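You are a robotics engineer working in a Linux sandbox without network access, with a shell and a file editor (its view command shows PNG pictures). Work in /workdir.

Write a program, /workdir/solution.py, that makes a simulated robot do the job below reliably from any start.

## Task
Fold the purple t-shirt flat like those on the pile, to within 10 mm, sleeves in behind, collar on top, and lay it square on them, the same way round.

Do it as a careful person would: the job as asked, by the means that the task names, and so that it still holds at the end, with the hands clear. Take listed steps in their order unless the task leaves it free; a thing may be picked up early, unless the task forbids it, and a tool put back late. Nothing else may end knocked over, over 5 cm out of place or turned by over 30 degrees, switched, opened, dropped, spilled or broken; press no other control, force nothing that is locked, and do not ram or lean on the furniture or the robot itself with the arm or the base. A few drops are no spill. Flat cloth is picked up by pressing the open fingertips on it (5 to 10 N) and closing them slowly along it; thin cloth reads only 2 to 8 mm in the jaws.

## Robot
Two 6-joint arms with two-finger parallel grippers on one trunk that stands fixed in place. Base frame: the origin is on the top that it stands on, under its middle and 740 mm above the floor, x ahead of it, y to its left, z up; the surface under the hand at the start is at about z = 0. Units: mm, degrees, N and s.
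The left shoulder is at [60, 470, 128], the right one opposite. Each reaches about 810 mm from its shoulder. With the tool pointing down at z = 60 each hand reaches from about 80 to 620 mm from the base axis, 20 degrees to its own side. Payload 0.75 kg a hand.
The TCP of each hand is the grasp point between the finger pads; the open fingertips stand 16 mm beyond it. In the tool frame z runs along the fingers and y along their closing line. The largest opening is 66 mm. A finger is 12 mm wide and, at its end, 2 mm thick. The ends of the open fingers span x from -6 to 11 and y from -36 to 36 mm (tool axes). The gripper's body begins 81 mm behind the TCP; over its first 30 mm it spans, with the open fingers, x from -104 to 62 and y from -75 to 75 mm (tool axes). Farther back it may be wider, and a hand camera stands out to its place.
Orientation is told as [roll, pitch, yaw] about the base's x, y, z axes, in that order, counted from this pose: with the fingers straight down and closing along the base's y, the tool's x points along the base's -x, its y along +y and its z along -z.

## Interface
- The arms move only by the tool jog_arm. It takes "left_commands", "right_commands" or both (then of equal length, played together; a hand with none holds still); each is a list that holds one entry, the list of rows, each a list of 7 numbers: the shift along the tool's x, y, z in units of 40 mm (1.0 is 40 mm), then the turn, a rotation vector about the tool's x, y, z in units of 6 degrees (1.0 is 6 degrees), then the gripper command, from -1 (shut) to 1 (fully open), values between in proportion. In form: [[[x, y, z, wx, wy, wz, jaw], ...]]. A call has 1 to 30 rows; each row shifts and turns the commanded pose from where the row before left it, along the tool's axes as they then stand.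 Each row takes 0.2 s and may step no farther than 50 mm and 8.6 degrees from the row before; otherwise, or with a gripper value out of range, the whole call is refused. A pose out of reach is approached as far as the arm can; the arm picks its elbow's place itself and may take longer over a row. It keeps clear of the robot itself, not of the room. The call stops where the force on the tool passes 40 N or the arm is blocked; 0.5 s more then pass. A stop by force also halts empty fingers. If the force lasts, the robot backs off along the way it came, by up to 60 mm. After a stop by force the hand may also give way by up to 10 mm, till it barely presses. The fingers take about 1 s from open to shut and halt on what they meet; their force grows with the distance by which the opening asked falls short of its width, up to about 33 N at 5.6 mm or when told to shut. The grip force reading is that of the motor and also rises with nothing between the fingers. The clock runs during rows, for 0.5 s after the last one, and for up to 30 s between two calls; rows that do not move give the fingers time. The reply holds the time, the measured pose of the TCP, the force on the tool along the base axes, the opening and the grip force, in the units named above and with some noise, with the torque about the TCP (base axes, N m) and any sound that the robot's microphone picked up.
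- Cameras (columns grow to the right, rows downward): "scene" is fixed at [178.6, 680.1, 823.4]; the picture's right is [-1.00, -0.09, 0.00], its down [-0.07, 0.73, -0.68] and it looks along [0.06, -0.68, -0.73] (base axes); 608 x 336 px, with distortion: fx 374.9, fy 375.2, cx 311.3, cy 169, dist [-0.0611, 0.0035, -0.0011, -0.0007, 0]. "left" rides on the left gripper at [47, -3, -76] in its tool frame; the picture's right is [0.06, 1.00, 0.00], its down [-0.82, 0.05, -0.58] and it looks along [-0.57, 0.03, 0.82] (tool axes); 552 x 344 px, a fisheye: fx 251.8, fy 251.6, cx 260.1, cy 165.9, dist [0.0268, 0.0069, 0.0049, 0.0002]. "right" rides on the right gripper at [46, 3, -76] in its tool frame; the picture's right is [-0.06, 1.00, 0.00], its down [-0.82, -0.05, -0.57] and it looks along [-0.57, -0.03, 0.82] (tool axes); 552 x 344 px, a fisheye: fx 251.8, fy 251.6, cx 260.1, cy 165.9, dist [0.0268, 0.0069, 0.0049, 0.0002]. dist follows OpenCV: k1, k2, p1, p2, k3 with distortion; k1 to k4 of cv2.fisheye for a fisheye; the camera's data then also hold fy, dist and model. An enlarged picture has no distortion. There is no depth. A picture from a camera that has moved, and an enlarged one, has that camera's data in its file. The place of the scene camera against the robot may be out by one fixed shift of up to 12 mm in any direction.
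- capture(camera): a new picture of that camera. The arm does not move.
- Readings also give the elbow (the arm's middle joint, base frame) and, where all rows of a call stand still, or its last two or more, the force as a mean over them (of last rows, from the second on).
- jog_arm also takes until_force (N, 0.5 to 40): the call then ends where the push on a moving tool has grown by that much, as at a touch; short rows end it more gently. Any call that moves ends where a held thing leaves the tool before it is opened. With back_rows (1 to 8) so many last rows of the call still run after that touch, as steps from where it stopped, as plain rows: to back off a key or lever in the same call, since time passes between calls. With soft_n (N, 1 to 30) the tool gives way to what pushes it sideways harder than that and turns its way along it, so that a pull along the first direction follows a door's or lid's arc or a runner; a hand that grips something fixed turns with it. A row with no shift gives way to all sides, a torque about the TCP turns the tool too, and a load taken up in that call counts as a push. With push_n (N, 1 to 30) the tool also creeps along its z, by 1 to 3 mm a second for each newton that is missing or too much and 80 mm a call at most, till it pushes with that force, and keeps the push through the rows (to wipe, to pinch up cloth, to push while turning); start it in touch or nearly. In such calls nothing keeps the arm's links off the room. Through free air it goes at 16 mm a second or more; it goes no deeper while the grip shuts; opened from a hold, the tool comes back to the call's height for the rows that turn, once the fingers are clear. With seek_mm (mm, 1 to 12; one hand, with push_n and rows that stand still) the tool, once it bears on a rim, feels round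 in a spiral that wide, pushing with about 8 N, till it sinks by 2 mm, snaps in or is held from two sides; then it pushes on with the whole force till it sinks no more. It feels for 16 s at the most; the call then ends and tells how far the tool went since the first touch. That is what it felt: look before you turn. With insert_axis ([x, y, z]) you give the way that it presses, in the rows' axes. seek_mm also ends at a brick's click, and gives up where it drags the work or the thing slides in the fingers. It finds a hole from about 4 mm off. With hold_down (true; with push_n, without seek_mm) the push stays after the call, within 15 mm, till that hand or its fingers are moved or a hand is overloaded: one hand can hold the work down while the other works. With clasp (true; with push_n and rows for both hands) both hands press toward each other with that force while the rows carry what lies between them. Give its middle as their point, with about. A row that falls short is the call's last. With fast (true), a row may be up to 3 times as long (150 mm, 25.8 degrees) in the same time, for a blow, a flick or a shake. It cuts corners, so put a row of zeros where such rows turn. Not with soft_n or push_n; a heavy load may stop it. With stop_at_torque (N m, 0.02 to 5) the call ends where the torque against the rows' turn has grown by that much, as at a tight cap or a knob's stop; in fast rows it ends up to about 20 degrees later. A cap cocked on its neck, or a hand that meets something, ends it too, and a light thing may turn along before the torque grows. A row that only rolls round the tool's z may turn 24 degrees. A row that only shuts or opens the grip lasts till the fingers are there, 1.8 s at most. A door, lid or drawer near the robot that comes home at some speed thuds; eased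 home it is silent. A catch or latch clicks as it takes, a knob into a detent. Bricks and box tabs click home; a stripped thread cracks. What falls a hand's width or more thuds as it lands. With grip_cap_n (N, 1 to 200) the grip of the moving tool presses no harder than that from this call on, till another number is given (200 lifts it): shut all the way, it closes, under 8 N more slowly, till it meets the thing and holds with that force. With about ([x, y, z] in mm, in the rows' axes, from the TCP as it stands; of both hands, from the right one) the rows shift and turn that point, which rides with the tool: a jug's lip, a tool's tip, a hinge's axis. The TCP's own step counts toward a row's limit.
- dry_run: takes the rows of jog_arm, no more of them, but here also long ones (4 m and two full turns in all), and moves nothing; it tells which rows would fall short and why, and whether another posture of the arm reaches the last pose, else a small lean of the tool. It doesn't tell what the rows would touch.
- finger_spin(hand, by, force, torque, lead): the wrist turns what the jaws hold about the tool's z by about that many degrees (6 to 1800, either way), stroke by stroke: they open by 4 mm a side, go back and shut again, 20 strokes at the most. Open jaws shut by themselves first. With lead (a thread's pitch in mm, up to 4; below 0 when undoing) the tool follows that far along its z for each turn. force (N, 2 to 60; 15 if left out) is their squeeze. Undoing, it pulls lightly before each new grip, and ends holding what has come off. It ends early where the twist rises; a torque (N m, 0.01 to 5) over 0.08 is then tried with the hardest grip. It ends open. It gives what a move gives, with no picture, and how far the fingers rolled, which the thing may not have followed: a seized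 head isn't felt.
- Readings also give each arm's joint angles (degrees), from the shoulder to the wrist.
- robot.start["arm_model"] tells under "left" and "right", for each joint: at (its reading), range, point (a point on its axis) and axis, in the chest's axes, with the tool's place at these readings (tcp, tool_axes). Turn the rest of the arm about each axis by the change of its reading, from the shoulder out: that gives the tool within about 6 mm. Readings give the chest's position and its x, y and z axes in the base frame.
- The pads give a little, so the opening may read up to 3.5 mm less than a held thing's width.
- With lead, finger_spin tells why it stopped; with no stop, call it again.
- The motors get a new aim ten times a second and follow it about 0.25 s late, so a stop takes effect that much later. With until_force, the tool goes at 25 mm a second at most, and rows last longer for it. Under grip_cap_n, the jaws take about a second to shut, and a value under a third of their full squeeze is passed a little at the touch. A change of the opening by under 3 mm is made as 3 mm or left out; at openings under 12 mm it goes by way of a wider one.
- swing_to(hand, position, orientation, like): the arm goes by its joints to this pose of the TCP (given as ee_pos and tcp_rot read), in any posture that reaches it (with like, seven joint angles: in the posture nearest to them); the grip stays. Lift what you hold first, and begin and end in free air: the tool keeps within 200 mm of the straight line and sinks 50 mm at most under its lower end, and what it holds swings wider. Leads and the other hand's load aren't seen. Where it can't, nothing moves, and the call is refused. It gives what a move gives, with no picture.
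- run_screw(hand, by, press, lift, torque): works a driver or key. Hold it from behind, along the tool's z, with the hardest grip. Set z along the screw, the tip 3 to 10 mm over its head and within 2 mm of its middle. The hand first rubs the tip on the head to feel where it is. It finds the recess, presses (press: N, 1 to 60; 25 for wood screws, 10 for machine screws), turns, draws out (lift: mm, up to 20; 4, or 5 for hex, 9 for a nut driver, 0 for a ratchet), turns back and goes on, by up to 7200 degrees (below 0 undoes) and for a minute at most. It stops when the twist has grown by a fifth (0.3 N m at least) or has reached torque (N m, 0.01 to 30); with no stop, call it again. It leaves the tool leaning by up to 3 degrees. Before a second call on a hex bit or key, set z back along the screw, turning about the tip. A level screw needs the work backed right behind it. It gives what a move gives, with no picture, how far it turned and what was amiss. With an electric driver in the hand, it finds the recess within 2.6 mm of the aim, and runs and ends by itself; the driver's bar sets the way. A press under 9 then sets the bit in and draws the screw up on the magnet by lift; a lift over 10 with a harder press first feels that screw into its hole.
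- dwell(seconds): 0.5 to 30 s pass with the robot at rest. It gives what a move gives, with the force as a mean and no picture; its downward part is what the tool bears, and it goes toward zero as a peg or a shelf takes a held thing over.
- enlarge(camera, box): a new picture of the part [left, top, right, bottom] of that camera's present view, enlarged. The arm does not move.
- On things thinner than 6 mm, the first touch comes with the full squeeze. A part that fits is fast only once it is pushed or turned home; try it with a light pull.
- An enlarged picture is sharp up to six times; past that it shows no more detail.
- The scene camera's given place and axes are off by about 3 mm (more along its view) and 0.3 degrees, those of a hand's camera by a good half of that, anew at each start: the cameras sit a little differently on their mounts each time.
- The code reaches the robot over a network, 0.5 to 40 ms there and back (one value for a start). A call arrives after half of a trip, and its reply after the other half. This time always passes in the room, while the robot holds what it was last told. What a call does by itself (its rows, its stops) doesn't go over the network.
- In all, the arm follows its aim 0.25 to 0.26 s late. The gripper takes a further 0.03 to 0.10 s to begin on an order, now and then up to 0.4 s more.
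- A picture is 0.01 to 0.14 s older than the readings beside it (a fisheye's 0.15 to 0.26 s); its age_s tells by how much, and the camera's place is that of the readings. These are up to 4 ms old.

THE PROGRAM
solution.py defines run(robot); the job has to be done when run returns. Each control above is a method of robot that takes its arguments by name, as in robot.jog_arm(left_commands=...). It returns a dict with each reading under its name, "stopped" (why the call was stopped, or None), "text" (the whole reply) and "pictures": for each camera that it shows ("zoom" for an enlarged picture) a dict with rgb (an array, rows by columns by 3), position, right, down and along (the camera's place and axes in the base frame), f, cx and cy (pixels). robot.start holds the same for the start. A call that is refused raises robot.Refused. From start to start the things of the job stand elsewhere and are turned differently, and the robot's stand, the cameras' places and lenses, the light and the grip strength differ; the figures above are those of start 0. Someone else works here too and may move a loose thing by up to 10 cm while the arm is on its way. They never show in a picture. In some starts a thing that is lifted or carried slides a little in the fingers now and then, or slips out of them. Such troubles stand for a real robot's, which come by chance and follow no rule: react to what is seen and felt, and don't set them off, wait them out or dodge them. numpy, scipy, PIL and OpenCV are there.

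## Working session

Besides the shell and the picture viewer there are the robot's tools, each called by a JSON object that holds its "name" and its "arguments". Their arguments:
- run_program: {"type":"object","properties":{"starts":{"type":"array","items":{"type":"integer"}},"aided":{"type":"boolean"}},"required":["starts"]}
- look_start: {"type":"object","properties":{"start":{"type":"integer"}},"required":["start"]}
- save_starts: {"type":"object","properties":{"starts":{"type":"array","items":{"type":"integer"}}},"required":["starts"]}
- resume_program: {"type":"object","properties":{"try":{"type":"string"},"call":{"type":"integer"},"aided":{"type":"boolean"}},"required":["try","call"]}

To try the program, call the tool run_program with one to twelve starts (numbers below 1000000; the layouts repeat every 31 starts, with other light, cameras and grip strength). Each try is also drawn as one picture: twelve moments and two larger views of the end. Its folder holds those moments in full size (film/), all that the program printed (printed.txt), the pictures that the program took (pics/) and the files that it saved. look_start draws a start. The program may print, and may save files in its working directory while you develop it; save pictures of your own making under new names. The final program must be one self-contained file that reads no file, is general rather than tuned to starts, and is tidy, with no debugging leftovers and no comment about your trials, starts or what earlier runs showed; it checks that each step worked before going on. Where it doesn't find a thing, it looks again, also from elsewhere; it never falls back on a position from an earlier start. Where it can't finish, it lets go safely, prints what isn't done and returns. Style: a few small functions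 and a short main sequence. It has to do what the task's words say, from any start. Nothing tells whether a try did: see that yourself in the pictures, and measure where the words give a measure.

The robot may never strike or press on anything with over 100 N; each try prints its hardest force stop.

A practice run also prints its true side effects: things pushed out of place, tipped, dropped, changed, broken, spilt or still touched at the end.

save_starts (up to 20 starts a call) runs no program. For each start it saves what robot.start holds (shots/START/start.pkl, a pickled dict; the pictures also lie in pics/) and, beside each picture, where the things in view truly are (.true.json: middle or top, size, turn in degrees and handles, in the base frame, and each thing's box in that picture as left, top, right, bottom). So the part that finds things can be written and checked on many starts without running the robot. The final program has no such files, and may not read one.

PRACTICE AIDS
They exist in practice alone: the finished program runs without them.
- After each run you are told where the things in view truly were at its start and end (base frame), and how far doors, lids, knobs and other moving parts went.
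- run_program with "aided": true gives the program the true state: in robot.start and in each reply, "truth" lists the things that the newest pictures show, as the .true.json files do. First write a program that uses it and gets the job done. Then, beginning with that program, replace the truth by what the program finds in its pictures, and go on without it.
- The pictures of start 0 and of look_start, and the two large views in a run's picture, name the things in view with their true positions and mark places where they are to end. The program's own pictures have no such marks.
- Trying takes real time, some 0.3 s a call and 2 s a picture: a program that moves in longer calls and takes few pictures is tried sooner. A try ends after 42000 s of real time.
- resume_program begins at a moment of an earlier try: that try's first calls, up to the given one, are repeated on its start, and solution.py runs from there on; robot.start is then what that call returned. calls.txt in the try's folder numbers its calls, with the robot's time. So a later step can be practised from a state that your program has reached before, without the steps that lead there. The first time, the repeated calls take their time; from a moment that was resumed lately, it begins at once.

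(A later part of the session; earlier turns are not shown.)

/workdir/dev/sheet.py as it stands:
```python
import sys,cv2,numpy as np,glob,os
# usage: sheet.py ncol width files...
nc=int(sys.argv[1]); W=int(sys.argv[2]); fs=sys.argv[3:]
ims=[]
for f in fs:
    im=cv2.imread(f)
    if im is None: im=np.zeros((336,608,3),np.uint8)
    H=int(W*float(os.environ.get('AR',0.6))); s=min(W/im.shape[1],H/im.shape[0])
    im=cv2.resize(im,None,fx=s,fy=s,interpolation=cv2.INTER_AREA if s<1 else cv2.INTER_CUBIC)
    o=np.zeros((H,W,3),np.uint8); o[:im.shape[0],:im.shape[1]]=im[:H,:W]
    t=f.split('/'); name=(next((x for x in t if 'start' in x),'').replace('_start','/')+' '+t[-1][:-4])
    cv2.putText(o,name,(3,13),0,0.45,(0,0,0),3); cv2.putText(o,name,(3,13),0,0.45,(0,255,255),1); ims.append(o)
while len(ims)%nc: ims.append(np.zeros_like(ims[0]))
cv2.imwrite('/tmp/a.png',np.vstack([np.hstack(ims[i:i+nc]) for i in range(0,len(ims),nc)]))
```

```bash
cd /workdir/src; cat job7.py
```

```text
# ---------------------------------------------------------------- the job

ROPE_LAID = np.array([[255, 0], [150, 280], [-150, 280], [-255, 0]])
ROPE_X = 345


def rectangle(points, angle):
    """The frame at the middle of the points' bounding box along `angle`, and that box's size."""
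    local = Frame(np.zeros(2), angle).local(points)
    low, high = np.percentile(local, [0.3, 99.7], axis=0)
    return Frame(Frame(np.zeros(2), angle).world((low + high) / 2), angle), high - low + CELL


def abreast(way):
    """Both hands' paths from waypoints of x, y and z of their middle, the bearing to the left one and their distance."""
    rows = spaced(way)
    return {h: np.column_stack([rows[:, :2] + SIDE[h] * rows[:, 4:] / 2 * toward(rows[:, 3]), rows[:, 2], rows[:, 3] - way[0][3]])
            for h in HANDS}


def waypoint(frame, v, z, width):
    """Hands abreast across a garment's frame, whichever way it points."""
    return np.array([*frame.world([0, v]), z, 90 + wrap(frame.angle, 180), width])


def lifted(grips, height):
    """The waypoint of hands that hold these two points at that height."""
    span = grips["left"] - grips["right"]
    return np.array([*(grips["left"] - span / 2), height, bearing(span), norm(span)])


class Job:
    def __init__(self, robot):
        self.arms = Arms(robot)
        self.eyes, self.hands = Eyes(self.arms), Hands(self.arms)

    # ------------------------------------------------------------ looking

    def find_pile(self):
        pictures = []
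        for hand in HANDS:
            half = grid(np.linspace(0, 520, 7), SIDE[hand] * np.linspace(0, 460, 6))
            pictures += self.eyes.cover(hand, at_height(half, 0), (450, 620))
        note = self.eyes.chart(pictures, (-300, -600), (700, 600), 50).note()
        if note is None:
            raise Trouble("the pile is not in view")
        self.measure_pile(self.eyes.calibrate(np.append(note, 50)))

    def pile_pictures(self, frame, height, leans=(0,)):
        """Pictures of each edge of the pile, from above it and, with a lean, from across the pile."""
        hand, views = "right" if frame.origin[1] < 0 else "left", []
        for out, along in (([0, 115], [95, 0]), ([95, 0], [0, 115]), ([0, -115], [95, 0]), ([-95, 0], [0, 115])):
            for lean in leans:
                points = frame.world(grid([0.2, 1, 1.3], [-1.1, -0.5, 0, 0.5, 1.1]) @ [out, along])
                place = frame.world(np.multiply(out, 1 - 3 * lean))
                views.append(self.eyes.view_from(hand, at_height(points, height), np.append(place, height + 300)))
        pictures = self.eyes.take(hand, views)
        _pickle.dump([(p.hand, p.joints, p.rgb) for p in pictures], open(f"p{SPY.charts + 1:02d}.pkl", "wb"))  # DBG
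        return pictures

    def measure_pile(self, mark):
        for _ in range(4):
            pictures = self.pile_pictures(Frame(mark[:2], self.arms.pile.angle if self.arms.pile else 0), mark[2])
            chart, top = (self.eyes.chart(pictures, mark[:2] - 220, mark[:2] + 220, mark[2] - below) for below in (7, 0))
            marks = top.marks()
            if marks is not None:
                break
        else:
            raise Trouble("the print on the pile is not in view")
        labels, _ = ndimage.label(ndimage.binary_opening(chart.cloth, iterations=4))
        angle = bearing(marks[1] - marks[2])
        angle += 90 * np.sign(wrap(bearing(marks[0] - marks[1:].mean(0)) - angle))
        frame, size = rectangle(chart.xy[labels == chart.at(labels, marks[:1])[0]], angle)
        self.arms.pile, self.arms.pile_size = Frame(frame.world([0, 5]), angle), size + [8, 12]
        self.arms.pile_top, self.pile_print = mark[2] + 3, at_height(marks, mark[2])
        print("pile", self.arms.pile, self.arms.pile_size, mark, SPY.thing("folded"))  # DBG
        show(chart, "pile", marks, [self.arms.pile.world(self.arms.pile_size / 2 * [[1, 1], [1, -1], [-1, -1], [-1, 1]])])  # DBG

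    def site(self, outline, x, y, angle):
        """The frame at x, y or farther left in which that outline lies clear of the pile."""
        frames = [Frame(np.array([x, left], float), angle) for left in range(y, 300, 5)]
        return min(frames, key=lambda frame: self.arms.over_pile(frame.world(trace(outline, 10)[0]), 20).sum())

    def choose_bench(self):
        self.bench, self.rope_site = self.site(PATTERN, 505, 95, 160), self.site(ROPE_LAID, 445, 145, 180)
        corners = self.arms.pile.world(self.arms.pile_size / 2 * grid((-1, 1), (-1, 1)))
        self.rope_start = max(-20, (corners[:, 1] + 70 - np.maximum(0, 260 - corners[:, 0])).max())
        print("bench", self.bench, self.rope_site, self.rope_start)  # DBG

    def look(self, points, name="", height=3, before=None):
        """The shirt, looked for round `points` and from there on as far as it goes."""
        pictures = []
        for _ in range(3):
            pictures += self.eyes.cover("left", at_height(points, 0), (430, 600), most=3)
            chart = self.eyes.chart(pictures, (-100, -350), (720, 800), height)
            shirt = Shirt(chart, before)
            points = shirt.edge + 16 * toward(shirt.normals)
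            points = points[(chart.at(chart.seen, points) == 0) & ~self.arms.over_pile(points, 60)]
            if len(points) < 3:
                break
        show(chart, name, lines=[shirt.place(OUTLINE)])  # DBG
        print("shirt", len(pictures), shirt.place([0, 0]), "angle %.0f shear %.0f" % (shirt.course([0, 0], [0, 425]), shear(shirt)), "area", shirt.area, "neck %.2f sh %.2f %.2f hem %.2f sides %.2f %.2f all %.2f" % (shirt.fit(NECK), shirt.fit(SHOULDERS, -1), shirt.fit(SHOULDERS, 1), shirt.fit(HEM), shirt.fit(SIDES, -1), shirt.fit(SIDES, 1), shirt.fits.mean()), "sleeves %.2f %.2f" % (shirt.fit(SLEEVES, -1), shirt.fit(SLEEVES, 1)), shirt.face_up())  # DBG
        save(self)  # DBG
        return shirt

    def look_bench(self, name="", before=None):
        return self.look(self.bench.world(grid(np.linspace(-230, 230, 7), np.linspace(-20, 450, 6))), name, before=before)

    def look_round(self, name):
        return self.look(grid(np.linspace(130, 570, 6), self.rope_start + np.linspace(-40, 600, 7)), name)

    # ------------------------------------------------------------ unfolding

    def tip(self, shirt, score, inset=22):
        """A pinch just inside the point of the edge with the best score, and the bearing from it inward."""
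        end = shirt.edge[np.argmax(score)]
        inward = bearing(shirt.points[norm(shirt.points - end) < 45].mean(0) - end)
        return end + inset * toward(inward), inward

    def drag_out(self, grip, line, length, travel):
        """The left hand hangs the shirt from one point and drags it out along the table."""
        start = [ROPE_X, self.rope_start]
        self.rope_end = np.add(start, [0, travel])
        path = spaced([[*grip, 0, 0], [*grip, 170, 0], [*start, length + 80, 0], [*start, length + 20, 0], [*self.rope_end, 25, 0]])
        self.hands.carry({"left": Move(grip, line, path, opening=60, anchored=False, slack=2)})

    def loosen(self, shirt):
        """Draws the heap out, so that a corner trails behind."""
        self.drag_out(*self.tip(shirt, shirt.edge @ toward(70 + 50 * self.steps.count("loosen")), 35), 400, 510)
        return self.let_trail()

    def let_trail(self):
        self.hands.release(90)
        shirt = self.look_round("loosen")
        shirt.drawn_from = self.rope_end
        return shirt

    def stretch(self, start, hang, widest):
        """Both hands go from the waypoint `start` to `hang`, and apart till the cloth is taut; gives their distance."""
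        width = min(start[4], widest)
        self.hands.follow(abreast([start, start + [0, 0, 120, 0, 0], [*hang[:4], width]]))
        while width < widest:
            way = [[*hang[:4], w] for w in (width, min(width + 30, widest))]
            self.hands.follow(abreast(way), step=12)
            width, reached = way[1][4], norm(self.arms.tip("left") - self.arms.tip("right"))
            print("stretch", width, reached)  # DBG
            if reached < width - 13:
                return reached + 8
        return width

    def lay(self, start, hang, widest, frame, way, stroke, lean=0):
        """Both hands hang up what they hold, stretch it and lay it down along the frame's (v, z) waypoints."""
        width = self.stretch(start, hang, widest)
        snap("hang", "scene")  # DBG
        direction = frame.angle + 180 * (way[-1][0] < way[0][0])
        self.hands.follow(abreast([[*hang[:4], width]] + [waypoint(frame, v, z, width) for v, z in way]), 42, -lean * toward(direction))
        snap("laid", "scene")  # DBG
        self.hands.release(direction, stroke)

    def first_corner(self, shirt):
        """Scores for the points of the edge: the best is the one to hang the shirt by."""
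        edge = shirt.edge
        if shirt.drawn_from is not None:
            return norm(edge - shirt.drawn_from)
        if self.shows_shoulders(shirt):
            return -norm(edge - shirt.place([-247 if shirt.face_up() else 247, 322]))
        if self.steps[-2:-1] == ["lay_by_corners"] and not shirt.face_up():
            apex = edge[edge[:, 0].argmin()]
            return -edge @ [1, 0.6] - 1000 * (norm(edge - apex) > 110)
        bluntness = cKDTree(shirt.points).query_ball_point(edge, 50, return_length=True)
        return (-0.6 if shirt.face_up() else 0.3) * edge[:, 1] - bluntness

    def lay_by_corners(self, shirt):
        """Hangs the shirt by a corner, takes the corner that trails as well and lays out what hangs between them."""
        grip, inward = self.tip(shirt, self.first_corner(shirt))
        self.drag_out(grip, inward + 90, 505, 530)
        around = grid(ROPE_X + np.linspace(-110, 110, 4), self.rope_start + np.linspace(0, 260, 4))
        pictures = self.eyes.cover("right", at_height(around, 0), (330, 520), most=3)
        rope = Shirt(self.eyes.chart(pictures, (100, -200), (600, 480), 5))
        show(rope.chart, "rope")  # DBG
        grip, inward = self.tip(rope, norm(rope.edge - self.rope_end), 18)
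        if norm(grip - SHOULDER["right"][:2]) > 690:
            return self.let_trail()
        start, hang = lifted({"left": self.rope_end, "right": grip}, 20), waypoint(self.rope_site, 245, 340, 480)
        self.hands.pinch({"right": Move(grip, inward + 90, abreast([start, hang])["right"], opening=60, anchored=False, slack=2)})
        self.lay(start, hang, 520, self.rope_site, ((300, 300), (45, 55), (20, 12)), 0)
        return self.look_round("corners")

    def pair(self, shirt, points):
        """These two points, at u < 0 and u > 0, for the two hands; None if the shirt would end face up that way."""
        collar_near = points[1][1] > points[0][1]
        if (shirt.face_up() or shirt.fits.mean() > 0.8) and shirt.face_up() == collar_near:
            return None
        return dict(zip(HANDS, points[::-1] if collar_near else points))

    def shows_shoulders(self, shirt):
        return min(shirt.fit(NECK), shirt.fit(SHOULDERS)) > 0.55 and shirt.area > 60000 or shirt.fits.mean() > 0.65

    def shoulder_grips(self, shirt, u):
        distance, near = shirt.tree.query(shirt.place([[-u, 443 - 0.4 * u], [u, 443 - 0.4 * u]]))
        if self.shows_shoulders(shirt) and distance.max() < 45:
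            return self.pair(shirt, shirt.edge[near] - 30 * toward(shirt.course([0, 300], [0, 425])))

    def hem_grips(self, shirt):
        if shirt.fit(HEM) > 0.6 and min(shirt.fit(SIDES, s) for s in (-1, 1)) > 0.5 and shirt.area > 70000:
            hem = OUTLINE[HEM & shirt.fits, 0]
            return self.pair(shirt, shirt.place([[hem.min() + 10, 28], [hem.max() - 10, 28]]))

    def take(self, grips, line, hang, slack):
        start = lifted(grips, 0)
        paths = abreast([start, hang])
        self.hands.pinch({h: Move(grips[h], line, paths[h], slack=slack) for h in HANDS})
        return start

    def grip_width(self):
        return V["su"][self.laid % 2]

    def lay_by_shoulders(self, shirt):
        u = self.grip_width()
        end, self.laid = 408 - 0.4 * u, self.laid + 1
        hang = waypoint(Frame(self.bench.world([0, -42]), self.bench.angle + 5), 0, end + 90, 2 * u)
        start = self.take(self.shoulder_grips(shirt, u), shirt.course([0, 300], [0, 425]), hang, 0.7)
        way = ((-30, end + 17), (45, end - 25), (130, end - 80), (200, end - 147), (end - 55, 95), (end - 13, 40), (end, 12))
        self.lay(start, hang, 2 * u + 40, self.bench, way, 15)
        return self.smooth(self.look_bench("shoulders"))

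    def smooth(self, shirt):
        """Strokes the shoulders outward."""
        if shirt.face_up() or shirt.area < 120000 or not self.shows_shoulders(shirt):
            return shirt
        for side in (-1, 1):
            edge = shirt.edge[shirt.tree.query(shirt.place([side * 105, 401]))[1]]
            out = toward(shirt.course([0, 0], [0, 425]) - 20 * side)
            self.hands.slide("left", edge - 15 * out, edge + 7 * out)
        return self.look_bench("smooth")

    def lay_by_hem(self, shirt):
        hang = waypoint(self.bench, 320, 495, 290)
        start = self.take(self.hem_grips(shirt), shirt.course([0, 100], [0, 0]), hang, 0.5)
        self.lay(start, hang, start[4] + 14, self.bench, ((470, 455), (53, 55), (28, 12)), 25)
        return self.look_bench("hem")

    def is_flat(self, shirt):
        ease = max(0, self.laid - 1)
        body = min(shirt.fit(HEM), shirt.fit(NECK | SHOULDERS), shirt.fit(SIDES, -1), shirt.fit(SIDES, 1))
        sleeves = min(shirt.fit(SLEEVES, side) for side in (-1, 1))
        askew = abs(wrap(shirt.course([0, 0], [0, 425]) - self.bench.angle))
        return (body > 0.7 and sleeves >= 0.75 - 0.12 * ease and shirt.area > 137000 - 2000 * ease and not shirt.face_up()
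                and askew < 14 and abs(shear(shirt)) < 5 + ease and norm(shirt.place([0, 0]) - self.bench.origin) < 55)

    def next_step(self, shirt):
        if shirt.drawn_from is None:
            if self.shoulder_grips(shirt, self.grip_width()) and self.steps[-3:] != ["lay_by_shoulders"] * 3:
                return self.lay_by_shoulders
            if self.hem_grips(shirt) and not {"lay_by_hem", "lay_by_shoulders"} & set(self.steps[-2:]):
                return self.lay_by_hem
            if shirt.area < 42000 or self.steps[-4:] == ["lay_by_corners"] * 4 or not self.steps and shirt.area < 70000:
                return self.loosen
        return self.lay_by_corners

    def unfold(self, shirt):
        self.steps, self.laid = [], 0
        while not self.is_flat(shirt):
            if len(self.steps) >= 16:
                raise Trouble("the shirt did not come flat")
            step = self.next_step(shirt)
            self.steps.append(step.__name__)
            clock(50)  # DBG
            try:
                shirt = step(shirt)
            except (Trouble, self.arms.robot.Refused) as trouble:
                print("TROUBLE", trouble)
                self.recover()
                shirt = self.look_round("failed")
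        return shirt

    def recover(self):
        """Lays down what is held, clear of the pile, lets go and raises both hands."""
        arms = self.arms
        arms.queue, arms.holding = [], set()
        carrying = [h for h in HANDS if arms.opening[h] == 0 and arms.holds(h) and arms.tip(h)[2] > 70][:1]
        for hand in sorted(HANDS, key=carrying.count):
            try:
                if hand in carrying:
                    tip, y = arms.tip(hand), self.rope_start + 60
                    height = max(tip[2], 480 * (tip[1] < y))
                    self.hands.follow({hand: spaced([[*tip, 0], [*tip[:2], height, 0], [ROPE_X, y, height, 0], [ROPE_X, y + 250 * (hand == "left"), 50, 0]])})
                arms.plan({hand: [self.hands.shifted(hand, arms.aim(hand), [0, 0, 12])]}, {hand: OPEN}, rows=3)
                arms.plan({hand: [self.hands.shifted(hand, arms.aim(hand), [0, 30 * SIDE[hand], max(5, 200 - arms.tip(hand)[2])])]})
                arms.plan({hand: arms.others_away({})[hand]})
                arms.play()
            except (Trouble, arms.robot.Refused) as trouble:
                print("TROUBLE 2", trouble)

    # ------------------------------------------------------------ folding

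    def arc(self, grip, target, line, top=0.85, end=9, lean=0, turn=0, beyond=0, **how):
        """The move that turns the cloth at `grip` over to `target`, going `beyond` it on the way."""
        part, way = np.linspace(0, 1, 7)[1:], toward(bearing(target - grip))
        span, end = norm(target - grip) + beyond, end + 0.26 * lean
        xy = grip + way * span * (0.5 * part + 0.25 - 0.25 * np.cos(np.pi * part))[:, None]
        path = np.column_stack([xy, top * span / 2 * np.sin(np.pi * part) + (end + 16 * (beyond > 0)) * part, turn * part])
        if beyond:
            path = np.vstack([path, [*(target + 8 * way), end + 10, turn], [*target, end, turn]])
        return Move(grip, line, path, lean=-lean * way, **how)

    def flip(self, moves, stroke):
        move = next(iter(self.hands.carry(moves).values()))
        self.hands.release(bearing(move.path[-1, :2] - move.grip), stroke, exact=True)

    def seen_again(self, shirt, name):
        shirt = self.look_bench(name, shirt)
        print("profile", [[round(side * shirt.covered(side * np.arange(270), [v])[-1, 0]) for v in (20, 80, 150, 215, 280, 340, 385)] for side in (-1, 1)])  # DBG
        return shirt

    def fold_sleeve(self, shirt, side):
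        mirror = V["sleeve"]
        if side > 0:
            folded = np.mean([-shirt.covered(-np.arange(270), [v])[-1, 0] for v in range(230, 390, 10)])
            mirror = np.clip(2 * mirror - folded, mirror - 6, mirror + 6)
        u = abs(shirt.covered(side * np.arange(270), [295])[-1, 0]) - 26
        grip, target = shirt.place([side * u, 295]), shirt.place([side * (2 * mirror - u), V["sv"]])
        self.flip({"left": self.arc(grip, target, shirt.course([0, 295], [side * 100, 295]), 0.8, 12, 28, opening=40)}, 5)
        return self.seen_again(shirt, "sleeve")

    def fold_corner(self, shirt, side):
        across, along = shirt.course([0, 20], [side * 100, 20]), shirt.course([0, 0], [0, 100])
        grip = self.tip(shirt, shirt.edge @ (toward(across) - 0.8 * toward(along)), 30)[0]
        target = shirt.place([side * (2 * V["corner"] - 135), 20])
        self.flip({"left": self.arc(grip, target, across, V["ctop"], 14 + 4 * side, V["clean"], opening=46)}, 6)
        return self.seen_again(shirt, "corner")

    def fold_half(self, shirt):
        left, right = shirt.covered(np.arange(-130, 131), [25])[[-1, 0], 0]
        half, moves = max(34, (left - right) / 2 - 20), {}
        for hand in HANDS:
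            u = (left + right) / 2 + SIDE[hand] * half
            end = shirt.covered([u], np.arange(-30, 100))[0, 1]
            moves[hand] = self.arc(shirt.place([u, end + 30]), shirt.place([SIDE[hand] * 1.08 * half, V["hem"] - end - 30]), shirt.course([0, 100], [0, 0]),
                                   0.85, 22, 28, opening=44, slack=0.5, level=2)
        self.flip(moves, 8)
        package = self.look(shirt.place(grid([-130, 0, 130], [170, 320, 470])), "half", 12, shirt)
        package.frame, package.warp = shirt.frame, shirt.warp
        return package

    def transfer(self, shirt):
        """Both hands take the folded shirt by its fold and lay it on the pile, which turns it face up."""
        frame, size = rectangle(shirt.points, shirt.course([0, 215], [0, 425]))
        local = frame.local(shirt.points)
        low, high = np.percentile(local[local[:, 1] < 45 - size[1] / 2, 0], [1, 99])
        frame, width = Frame(frame.world([(low + high) / 2, 0]), frame.angle), high - low - V["margin"]
        fold = np.mean([local[abs(local[:, 0] - (low + high + side * width) / 2) < 8, 1].min() for side in (-1, 1)]) + 30
        print("package", frame, size, low, high)  # DBG
        pile, top = self.arms.pile, self.arms.pile_top
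        way = ((139, 228), (132, 201), (84, 171), (19, 125), (-34, 72), (-64, 34), (-79, 16))
        paths = abreast([waypoint(frame, fold, 0, width), waypoint(frame, -35, 148, width), waypoint(frame, 0, top + 228, width)]
                        + [waypoint(pile, v, top + z, width + 6) for v, z in way])
        moves, trails = self.hands.pinch({h: Move(frame.world([SIDE[h] * width / 2, fold]), frame.angle + 180, paths[h], opening=48, slack=0.5, level=5,
                                                  lean=30 * toward(pile.angle)) for h in HANDS})
        n = int(np.argmax(paths["left"][:, 2] >= top + 227.9)) + 1  # DBG
        if V["peek"]:  # DBG
            self.arms.plan({h: trails[h][:n] for h in HANDS}); self.arms.play(); peek(self.arms.tip("left") + [0, -70, -110])  # DBG
            trails = {h: trails[h][n:] for h in HANDS}  # DBG
        self.hands.run(trails, paths)
        self.hands.release(pile.angle + 180, 12, exact=True)

    def retry(self, step, shirt, *what):
        for _ in range(3):
            try:
                return step(shirt, *what)
            except Missed as trouble:
                print("TROUBLE", trouble)
                self.recover()
                shirt = self.look_bench("missed", shirt)
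        raise Trouble("the cloth could not be pinched")

    def fold(self, shirt):
        for side in (-1, 1):
            shirt = self.retry(self.fold_sleeve, shirt, side)
            shirt = self.retry(self.fold_corner, shirt, side)
            if shirt.covered(side * np.arange(270), np.arange(20, 390, 10))[:, 0].__abs__().max() > 125:
                raise Trouble("a side did not stay folded")
        shirt = self.retry(self.fold_half, shirt)
        self.measure_pile(np.append(self.arms.pile.origin, self.arms.pile_top - 3))
        self.retry(self.transfer, shirt)

    def judge(self):
        pile, top = self.arms.pile, self.arms.pile_top
        pictures = self.pile_pictures(pile, top + 10, (0, 1))
        marks = self.eyes.find_print(pictures, np.append(pile.origin, top + 22))
        section = self.eyes.section(pictures, pile.origin, top + 13)
        frame, size = rectangle(section, pile.angle)
        print("JUDGE size", size, "off", pile.local(frame.origin), "print", marks is not None and (np.c_[pile.local(marks[:, :2]) - pile.local(self.pile_print[:, :2]), marks[:, 2] - top]).round().tolist())  # DBG
        show(self.eyes.chart(pictures, pile.origin - 220, pile.origin + 220, top + 14), "end", lines=[pile.world(self.arms.pile_size / 2 * [[1, 1], [1, -1], [-1, -1], [-1, 1]])])  # DBG
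        save(self)  # DBG
        side_views(self, pile.origin, top + 10, "side")  # DBG

    def take_back(self):
        """The right hand takes the shirt off the pile and puts it on the table."""
        pile, start = self.arms.pile, [ROPE_X - 25, self.rope_start + 40]
        grip = pile.world([0, 60])
        path = spaced([[*grip, self.arms.pile_top, 0], [*grip, 420, 0], [*start, 420, 0], [start[0], 150, 60, 0]])
        self.hands.carry({"right": Move(grip, pile.angle, path, opening=60, anchored=False, slack=2, level=self.arms.pile_top + 8)})
        self.hands.release(90)


def shear(shirt):
    return wrap(shirt.course([0, 0], [0, 425]) - shirt.course([-100, 220], [100, 220]) - 90)


V = {}
STARTS = [0, 1, 9, 12, 20, 27, 6, 14, 24, 26, 3, 21]


def job(robot):
    k = STARTS.index(start_no()) if start_no() in STARTS else 0
    j = Job(robot)
    j.find_pile()
    j.choose_bench()
    for attempt in range(5):
        n = k + 5 * attempt
        V.update(su=[(140, 170), (165, 135)][n % 2], sleeve=86, sv=[295, 275][(n // 2) % 2], corner=[54, 64][n % 2], hem=412,
                 ctop=[1, 0.75][(n // 4) % 2], clean=[28, 45][(n // 4) % 2], margin=[34, 50][(n // 3) % 2], peek=n % 3 == 0)
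        print(V)
        clock(45)
        try:
            j.fold(j.unfold(j.look_round("heap")))
            j.judge()
            clock(45)
            j.take_back()
        except (Trouble, robot.Refused) as trouble:
            print("TROUBLE 3", trouble)
            j.recover()
```

```bash
cd /workdir; ls dev; ls runs | tail -15; cat dev/charts.py; cat dev/snaps.py; cat dev/sim.py; nproc; free -g
```

```text
__pycache__
cal2.py
cal3.py
calib0.py
calib1.py
charts.py
e1.py
e2.py
folds.py
lib.py
m1.py
maps.py
mock.py
offl.py
pr.py
pr2.py
sheet.py
sim.py
sites.py
sl.py
snaps.py
st1.py
t1.py
t2.py
t3.py
t4.py
t5.py
truth.pkl
016_start3
016_start6
016_start9
017_start0
017_start1
017_start12
017_start14
017_start20
017_start21
017_start24
017_start26
017_start27
017_start3
017_start6
017_start9
"""charts.py RUN scale ncol [x0,x1,y0,y1] start:pattern ...  -> /tmp/a.png (x up, y left)"""
import sys,glob,pickle,numpy as np,cv2,os,re
run=sys.argv[1]; sc=float(sys.argv[2]); nc=int(sys.argv[3]); win=sys.argv[4]; ims=[]
for a in sys.argv[5:]:
    s,pat=(a.split(':')+['*'])[:2]; r=run
    if '/' in s: r,s=s.split('/')
    d=f'/workdir/runs/{r}_start{s}' if r!='m' else f'/tmp/m_start{s}'
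    fs=[f for f in sorted(glob.glob(d+'/c[0-9]*.pkl')) if pat=='*' or re.search(pat,os.path.basename(f)[1:-4])]
    if os.environ.get('LAST'): fs=fs[-int(os.environ['LAST']):]
    for f in fs:
        c=pickle.load(open(f,'rb')); H,W=c['seen'].shape; cell=c.get('cell',2.)
        if win=='all': x0,y0=c['corner']; x1,y1=x0+H*cell,y0+W*cell
        elif win[0]=='c':
            R=float(win[1:]); m=np.concatenate([np.reshape(l,(-1,2)) for l in c['lines']]) if c['lines'] else np.array([c['corner']+np.array([H,W])*cell/2]); m=(m.min(0)+m.max(0))/2; x0,x1,y0,y1=m[0]-R,m[0]+R,m[1]-R,m[1]+R
        else: x0,x1,y0,y1=map(float,win.split(','))
        h,w=int((x1-x0)*sc),int((y1-y0)*sc)
        M=np.float32([[-1/sc/cell,0,(y1-c['corner'][1])/cell],[0,-1/sc/cell,(x1-c['corner'][0])/cell]])
        src=c['rgb'][:,:,::-1]
        if sc*cell<0.8: src=cv2.GaussianBlur(src,(0,0),0.35/(sc*cell))
        im=cv2.warpAffine(src,M,(w,h),flags=cv2.WARP_INVERSE_MAP|cv2.INTER_LINEAR)
        g=float(os.environ.get('GAM',0.8)); im=(255*(im/255.)**g).astype(np.uint8)
        px=lambda p:np.c_[(y1-np.atleast_2d(p)[:,1])*sc,(x1-np.atleast_2d(p)[:,0])*sc].round().astype(np.int32)
        if not os.environ.get('NOL'):
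            for l in c['lines']: cv2.polylines(im,[px(l)],True,(0,200,0),1)
        for m in c['marks']: cv2.drawMarker(im,tuple(px(m)[0]),(0,255,255),0,9)
        if not os.environ.get('NOG'):
            log=open(d+'/log.txt').read().split('== chart '+os.path.basename(f)[1:-4])[1].split('== chart')[0]
            for g in re.findall(r"'(left|right)': \(array\(\[\s*(-?\d+)\.,\s*(-?\d+)\.\]\), (-?\d+)",log):
                p=np.array(g[1:3],float); e=np.array([np.cos(np.radians(float(g[3]))),np.sin(np.radians(float(g[3])))])
                col=(0,255,255) if g[0]=='left' else (255,0,255); cv2.line(im,tuple(px(p)[0]),tuple(px(p+35*e)[0]),col,1); cv2.circle(im,tuple(px(p)[0]),3,col,1)
        t=c['truth']
        if t and not os.environ.get('NOT'):
            for k,p in enumerate(t['own_corners']+[t['neck']]): cv2.circle(im,tuple(px(p)[0]),2,[(0,0,255),(0,128,255),(255,255,0),(0,255,0),(255,255,255)][k],-1)
        if c['pile'] and os.environ.get('PILE'):
            p=c['pile']; a=np.radians(p['yaw']); R=np.array([[np.cos(a),np.sin(a)],[-np.sin(a),np.cos(a)]])
            cv2.polylines(im,[px(np.array([[1,1],[1,-1],[-1,-1],[-1,1]])*[94.5,114.5]@R+p['centre'][:2])],True,(0,0,255),1)
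        n=f"{s} {os.path.basename(f)[1:-4]}"+(f" z{t['top_z']:.0f}" if t else '')
        cv2.putText(im,n,(2,11),0,0.4,(0,0,0),3); cv2.putText(im,n,(2,11),0,0.4,(0,255,255),1); ims.append(im)
    if os.environ.get('ROW'):
        while len(ims)%nc: ims.append(np.zeros_like(ims[0]))
h=max(i.shape[0] for i in ims); w=max(i.shape[1] for i in ims)
ims=[np.pad(i,((0,h-i.shape[0]+1),(0,w-i.shape[1]+1),(0,0))) for i in ims]
while len(ims)%nc: ims.append(np.zeros_like(ims[0]))
cv2.imwrite(os.environ.get('OUT','/tmp/a.png'),np.vstack([np.hstack(ims[i:i+nc]) for i in range(0,len(ims),nc)]))
"""snaps.py RUN ncol W start:chartregex[:cam[:tag]] ... : snaps taken after that chart"""
import sys,re,glob,os
run,nc,W=sys.argv[1:4]; out=[]
for a in sys.argv[4:]:
    s,pat,cam,tag=(a.split(':')+['.','.'])[:4]; r=run
    if '/' in s: r,s=s.split('/')
    d=f'/workdir/runs/{r}_start{s}'; files=sorted(f for f in glob.glob(d+'/pics/*.png') if '000_' not in f)
    log=open(d+'/log.txt').read(); jogs={int(x) for x in re.findall(r'^#(\d+) ',log,re.M)}
    caps=[n for n in range(1,2000) if n not in jogs]
    for part in log.split('== chart ')[1:]:
        if re.search(pat,part.split()[0]):
            out+=[files[caps.index(int(n))] for t,c,n in re.findall(r'snap (\w+) (\w+) (\d+)',part) if re.search(cam,c) and re.search(tag,t)]
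os.system(f'python /workdir/dev/sheet.py {nc} {W} '+' '.join(out))
"""kinematic stand-in with a flat painted table: python sim.py START"""
import sys,os,pickle,json,importlib.util,numpy as np,cv2
sys.path.insert(0,'/workdir/dev'); import lib
from lib import A,Ro,R0,SH
class Sim:
    class Refused(Exception): pass
    def __init__(s,n,S):
        s.S=S; s.start=pickle.load(open(f'/workdir/shots/{n}/start.pkl','rb')); s.start['truth']=json.load(open(f'/workdir/shots/{n}/pics/000_scene.true.json'))['things']
        s.r=dict(s.start); s.P={h:list(lib.pose(s.r,h)) for h in SH}; s.rng=np.random.default_rng(n)
        s.d={h:np.r_[0,0,0,s.rng.uniform(-4,4,3)] for h in SH}; s.log=[]
        s.mount={h:(s.P[h][1].T@(c['position']-s.P[h][0]),s.P[h][1].T@np.c_[c['right'],c['down'],c['along']]) for h,c in s.start['pictures'].items() if h in SH}
        t=max([t for t in s.start['truth'] if 'folded' in t['name']],key=lambda t:t['centre'][2]); s.pile=S.Frame(A(t['centre'][:2]),t['yaw']+90)
        s.shapes=[A([t for t in s.start['truth'] if 'choir' in t['name']][0]['corners'])[:,:2]]
        F=S.Frame; P=S.PATTERN; box=lambda a,b,c,d:A([[a,c],[b,c],[b,d],[a,d]],float); f=F(A([505.,110]),161); g=F(A([190.,230]),-21)
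        rope=[A([[345,520],[290,200],[340,90],[400,250]],float)]; tri=[F(A([627.,236]),207).world(np.c_[P[:,0],P[:,1].clip(200,500)])]
        clip=lambda a,b,c=0:[f.world(np.c_[P[:,0].clip(a,b),P[:,1].clip(c,500)])]
        s.script=[rope,tri,clip(-300,300)]; s.clip=clip; s.tail=True
        s.tri=F(A([520.,60]),140)
        if os.environ.get('FLAT'): s.shapes=clip(-300,300); s.script=[]; s.d={h:np.zeros(6) for h in SH}
    def jog_arm(s,**k):
        r=dict(s.r); r['text']=''; s.log.append(k)
        for h in SH:
            for row in k.get(h+'_commands',[[]])[0]:
                assert np.linalg.norm(row[:3])*40<=50 and np.linalg.norm(row[3:6])*6<=8.6 and abs(row[6])<=1,row
                p,R=s.P[h]; s.P[h]=[p+R@row[:3]*40,R@Ro.from_rotvec(A(row[3:6])*6,degrees=True).as_matrix()]
                if not lib.ok(h,*s.P[h],0): s.bad=getattr(s,'bad',0)+1; (s.bad<4) and print('   sim: unreachable',h,s.P[h][0].round(),lib.ik(h,*s.P[h]))
                r[h+'_finger_gap']=max(3,33*(row[6]+1))
            r[h+'_ee_pos']=s.P[h][0].round(1).tolist(); r[h+'_tcp_rot']=Ro.from_matrix(s.P[h][1]@R0).as_euler('xyz',degrees=True).round(1).tolist()
        if any(s.r[h+'_finger_gap']<4<r[h+'_finger_gap'] for h in SH) and s.script: s.shapes=s.script.pop(0)
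        elif not s.script and any(s.r[h+'_finger_gap']<4<r[h+'_finger_gap'] for h in SH):
            import traceback; fr=sys._getframe(); L={}
            while fr: L[fr.f_code.co_name]=fr.f_locals; fr=fr.f_back
            if 'fold_corner' in L: s.shapes=s.clip(-92,300) if L['fold_corner']['side']<0 else s.clip(-92,92)
            if 'fold_side' in L: s.shapes=s.clip(-92,300)
            if 'fold_half' in L: s.shapes=s.clip(-92,92,205)
            if 'transfer' in L: s.shapes=[]
            if 'take_back' in L: raise TimeoutError('done')
        r['time']+=0.5+0.2*max(len(k.get(h+'_commands',[[]])[0]) for h in SH); s.r=r; return r
    def enlarge(s,**k): return {}
    def capture(s,camera):
        if camera=='scene': return {}
        h=camera; p,R=s.P[h]; t,R=s.S.forward(h,s.S.inverse(h,p+16*R[:,2],R)+s.d[h]); p=t-16*R[:,2]
        c=dict(s.start['pictures'][h]); c['position']=p+R@s.mount[h][0]; c['right'],c['down'],c['along']=(R@s.mount[h][1]).T
        im=np.full((344*2,552*2,3),(200,190,170),np.uint8)
        def poly(P,z,col):
            P=np.concatenate([np.linspace(a,b,12) for a,b in zip(P,np.roll(P,-1,0))]); u=lib.project(c,np.c_[P,np.full(len(P),z)])
            cv2.fillPoly(im,[((u*2+.5)*16).astype(np.int32)],col,cv2.LINE_AA,4)
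        box=lambda a,b,v=0:s.pile.world(A([[-a,v-b],[a,v-b],[a,v+b],[-a,v+b]]))
        for P in s.shapes: poly(P,3,(90,60,130))
        poly(box(94,114),62,(90,60,130)); poly(box(20,22,-19),62,(220,170,60)); poly(box(67,5,-74),62,(210,200,210))
        c['rgb']=cv2.resize(im,(552,344),interpolation=cv2.INTER_AREA); return {'pictures':{h:c}}
def load():
    sp=importlib.util.spec_from_file_location('sol','/workdir/solution.py'); S=importlib.util.module_from_spec(sp); sys.modules['sol']=S; sp.loader.exec_module(S); return S
if __name__=='__main__':
    n=int(sys.argv[1]); os.system(f'rm -rf /tmp/m_start{n}'); os.makedirs(f'/tmp/m_start{n}'); os.chdir(f'/tmp/m_start{n}')
    S=load(); m=Sim(n,S); S.run(m); print(m.d)
2
               total        used        free      shared  buff/cache   available
Mem:               3           0           3           0           0           3
Swap:              0           0           0
```

```bash
cd /workdir/dev; ROW=1 NOL=1 python charts.py 017 0.2 12 50,700,-250,750 '20:heap|loosen|rope|corners|shoulders|hem' '27:heap|loosen|rope|corners|shoulders|hem' && cp /tmp/a.png /tmp/b.png; python -c "
import cv2; print(cv2.imread('/tmp/a.png').shape)"; ls /workdir/runs/017_start20/*.pkl | wc -l
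```

```text
(524, 2412, 3)
19
```

```bash
cd /workdir/dev; NOL=1 python charts.py 017 0.26 7 50,700,-250,750 '20:heap|loosen|rope|corners|shoulders|hem' '27:heap|loosen|rope|corners|shoulders|hem'
```

```text
(no output)
```

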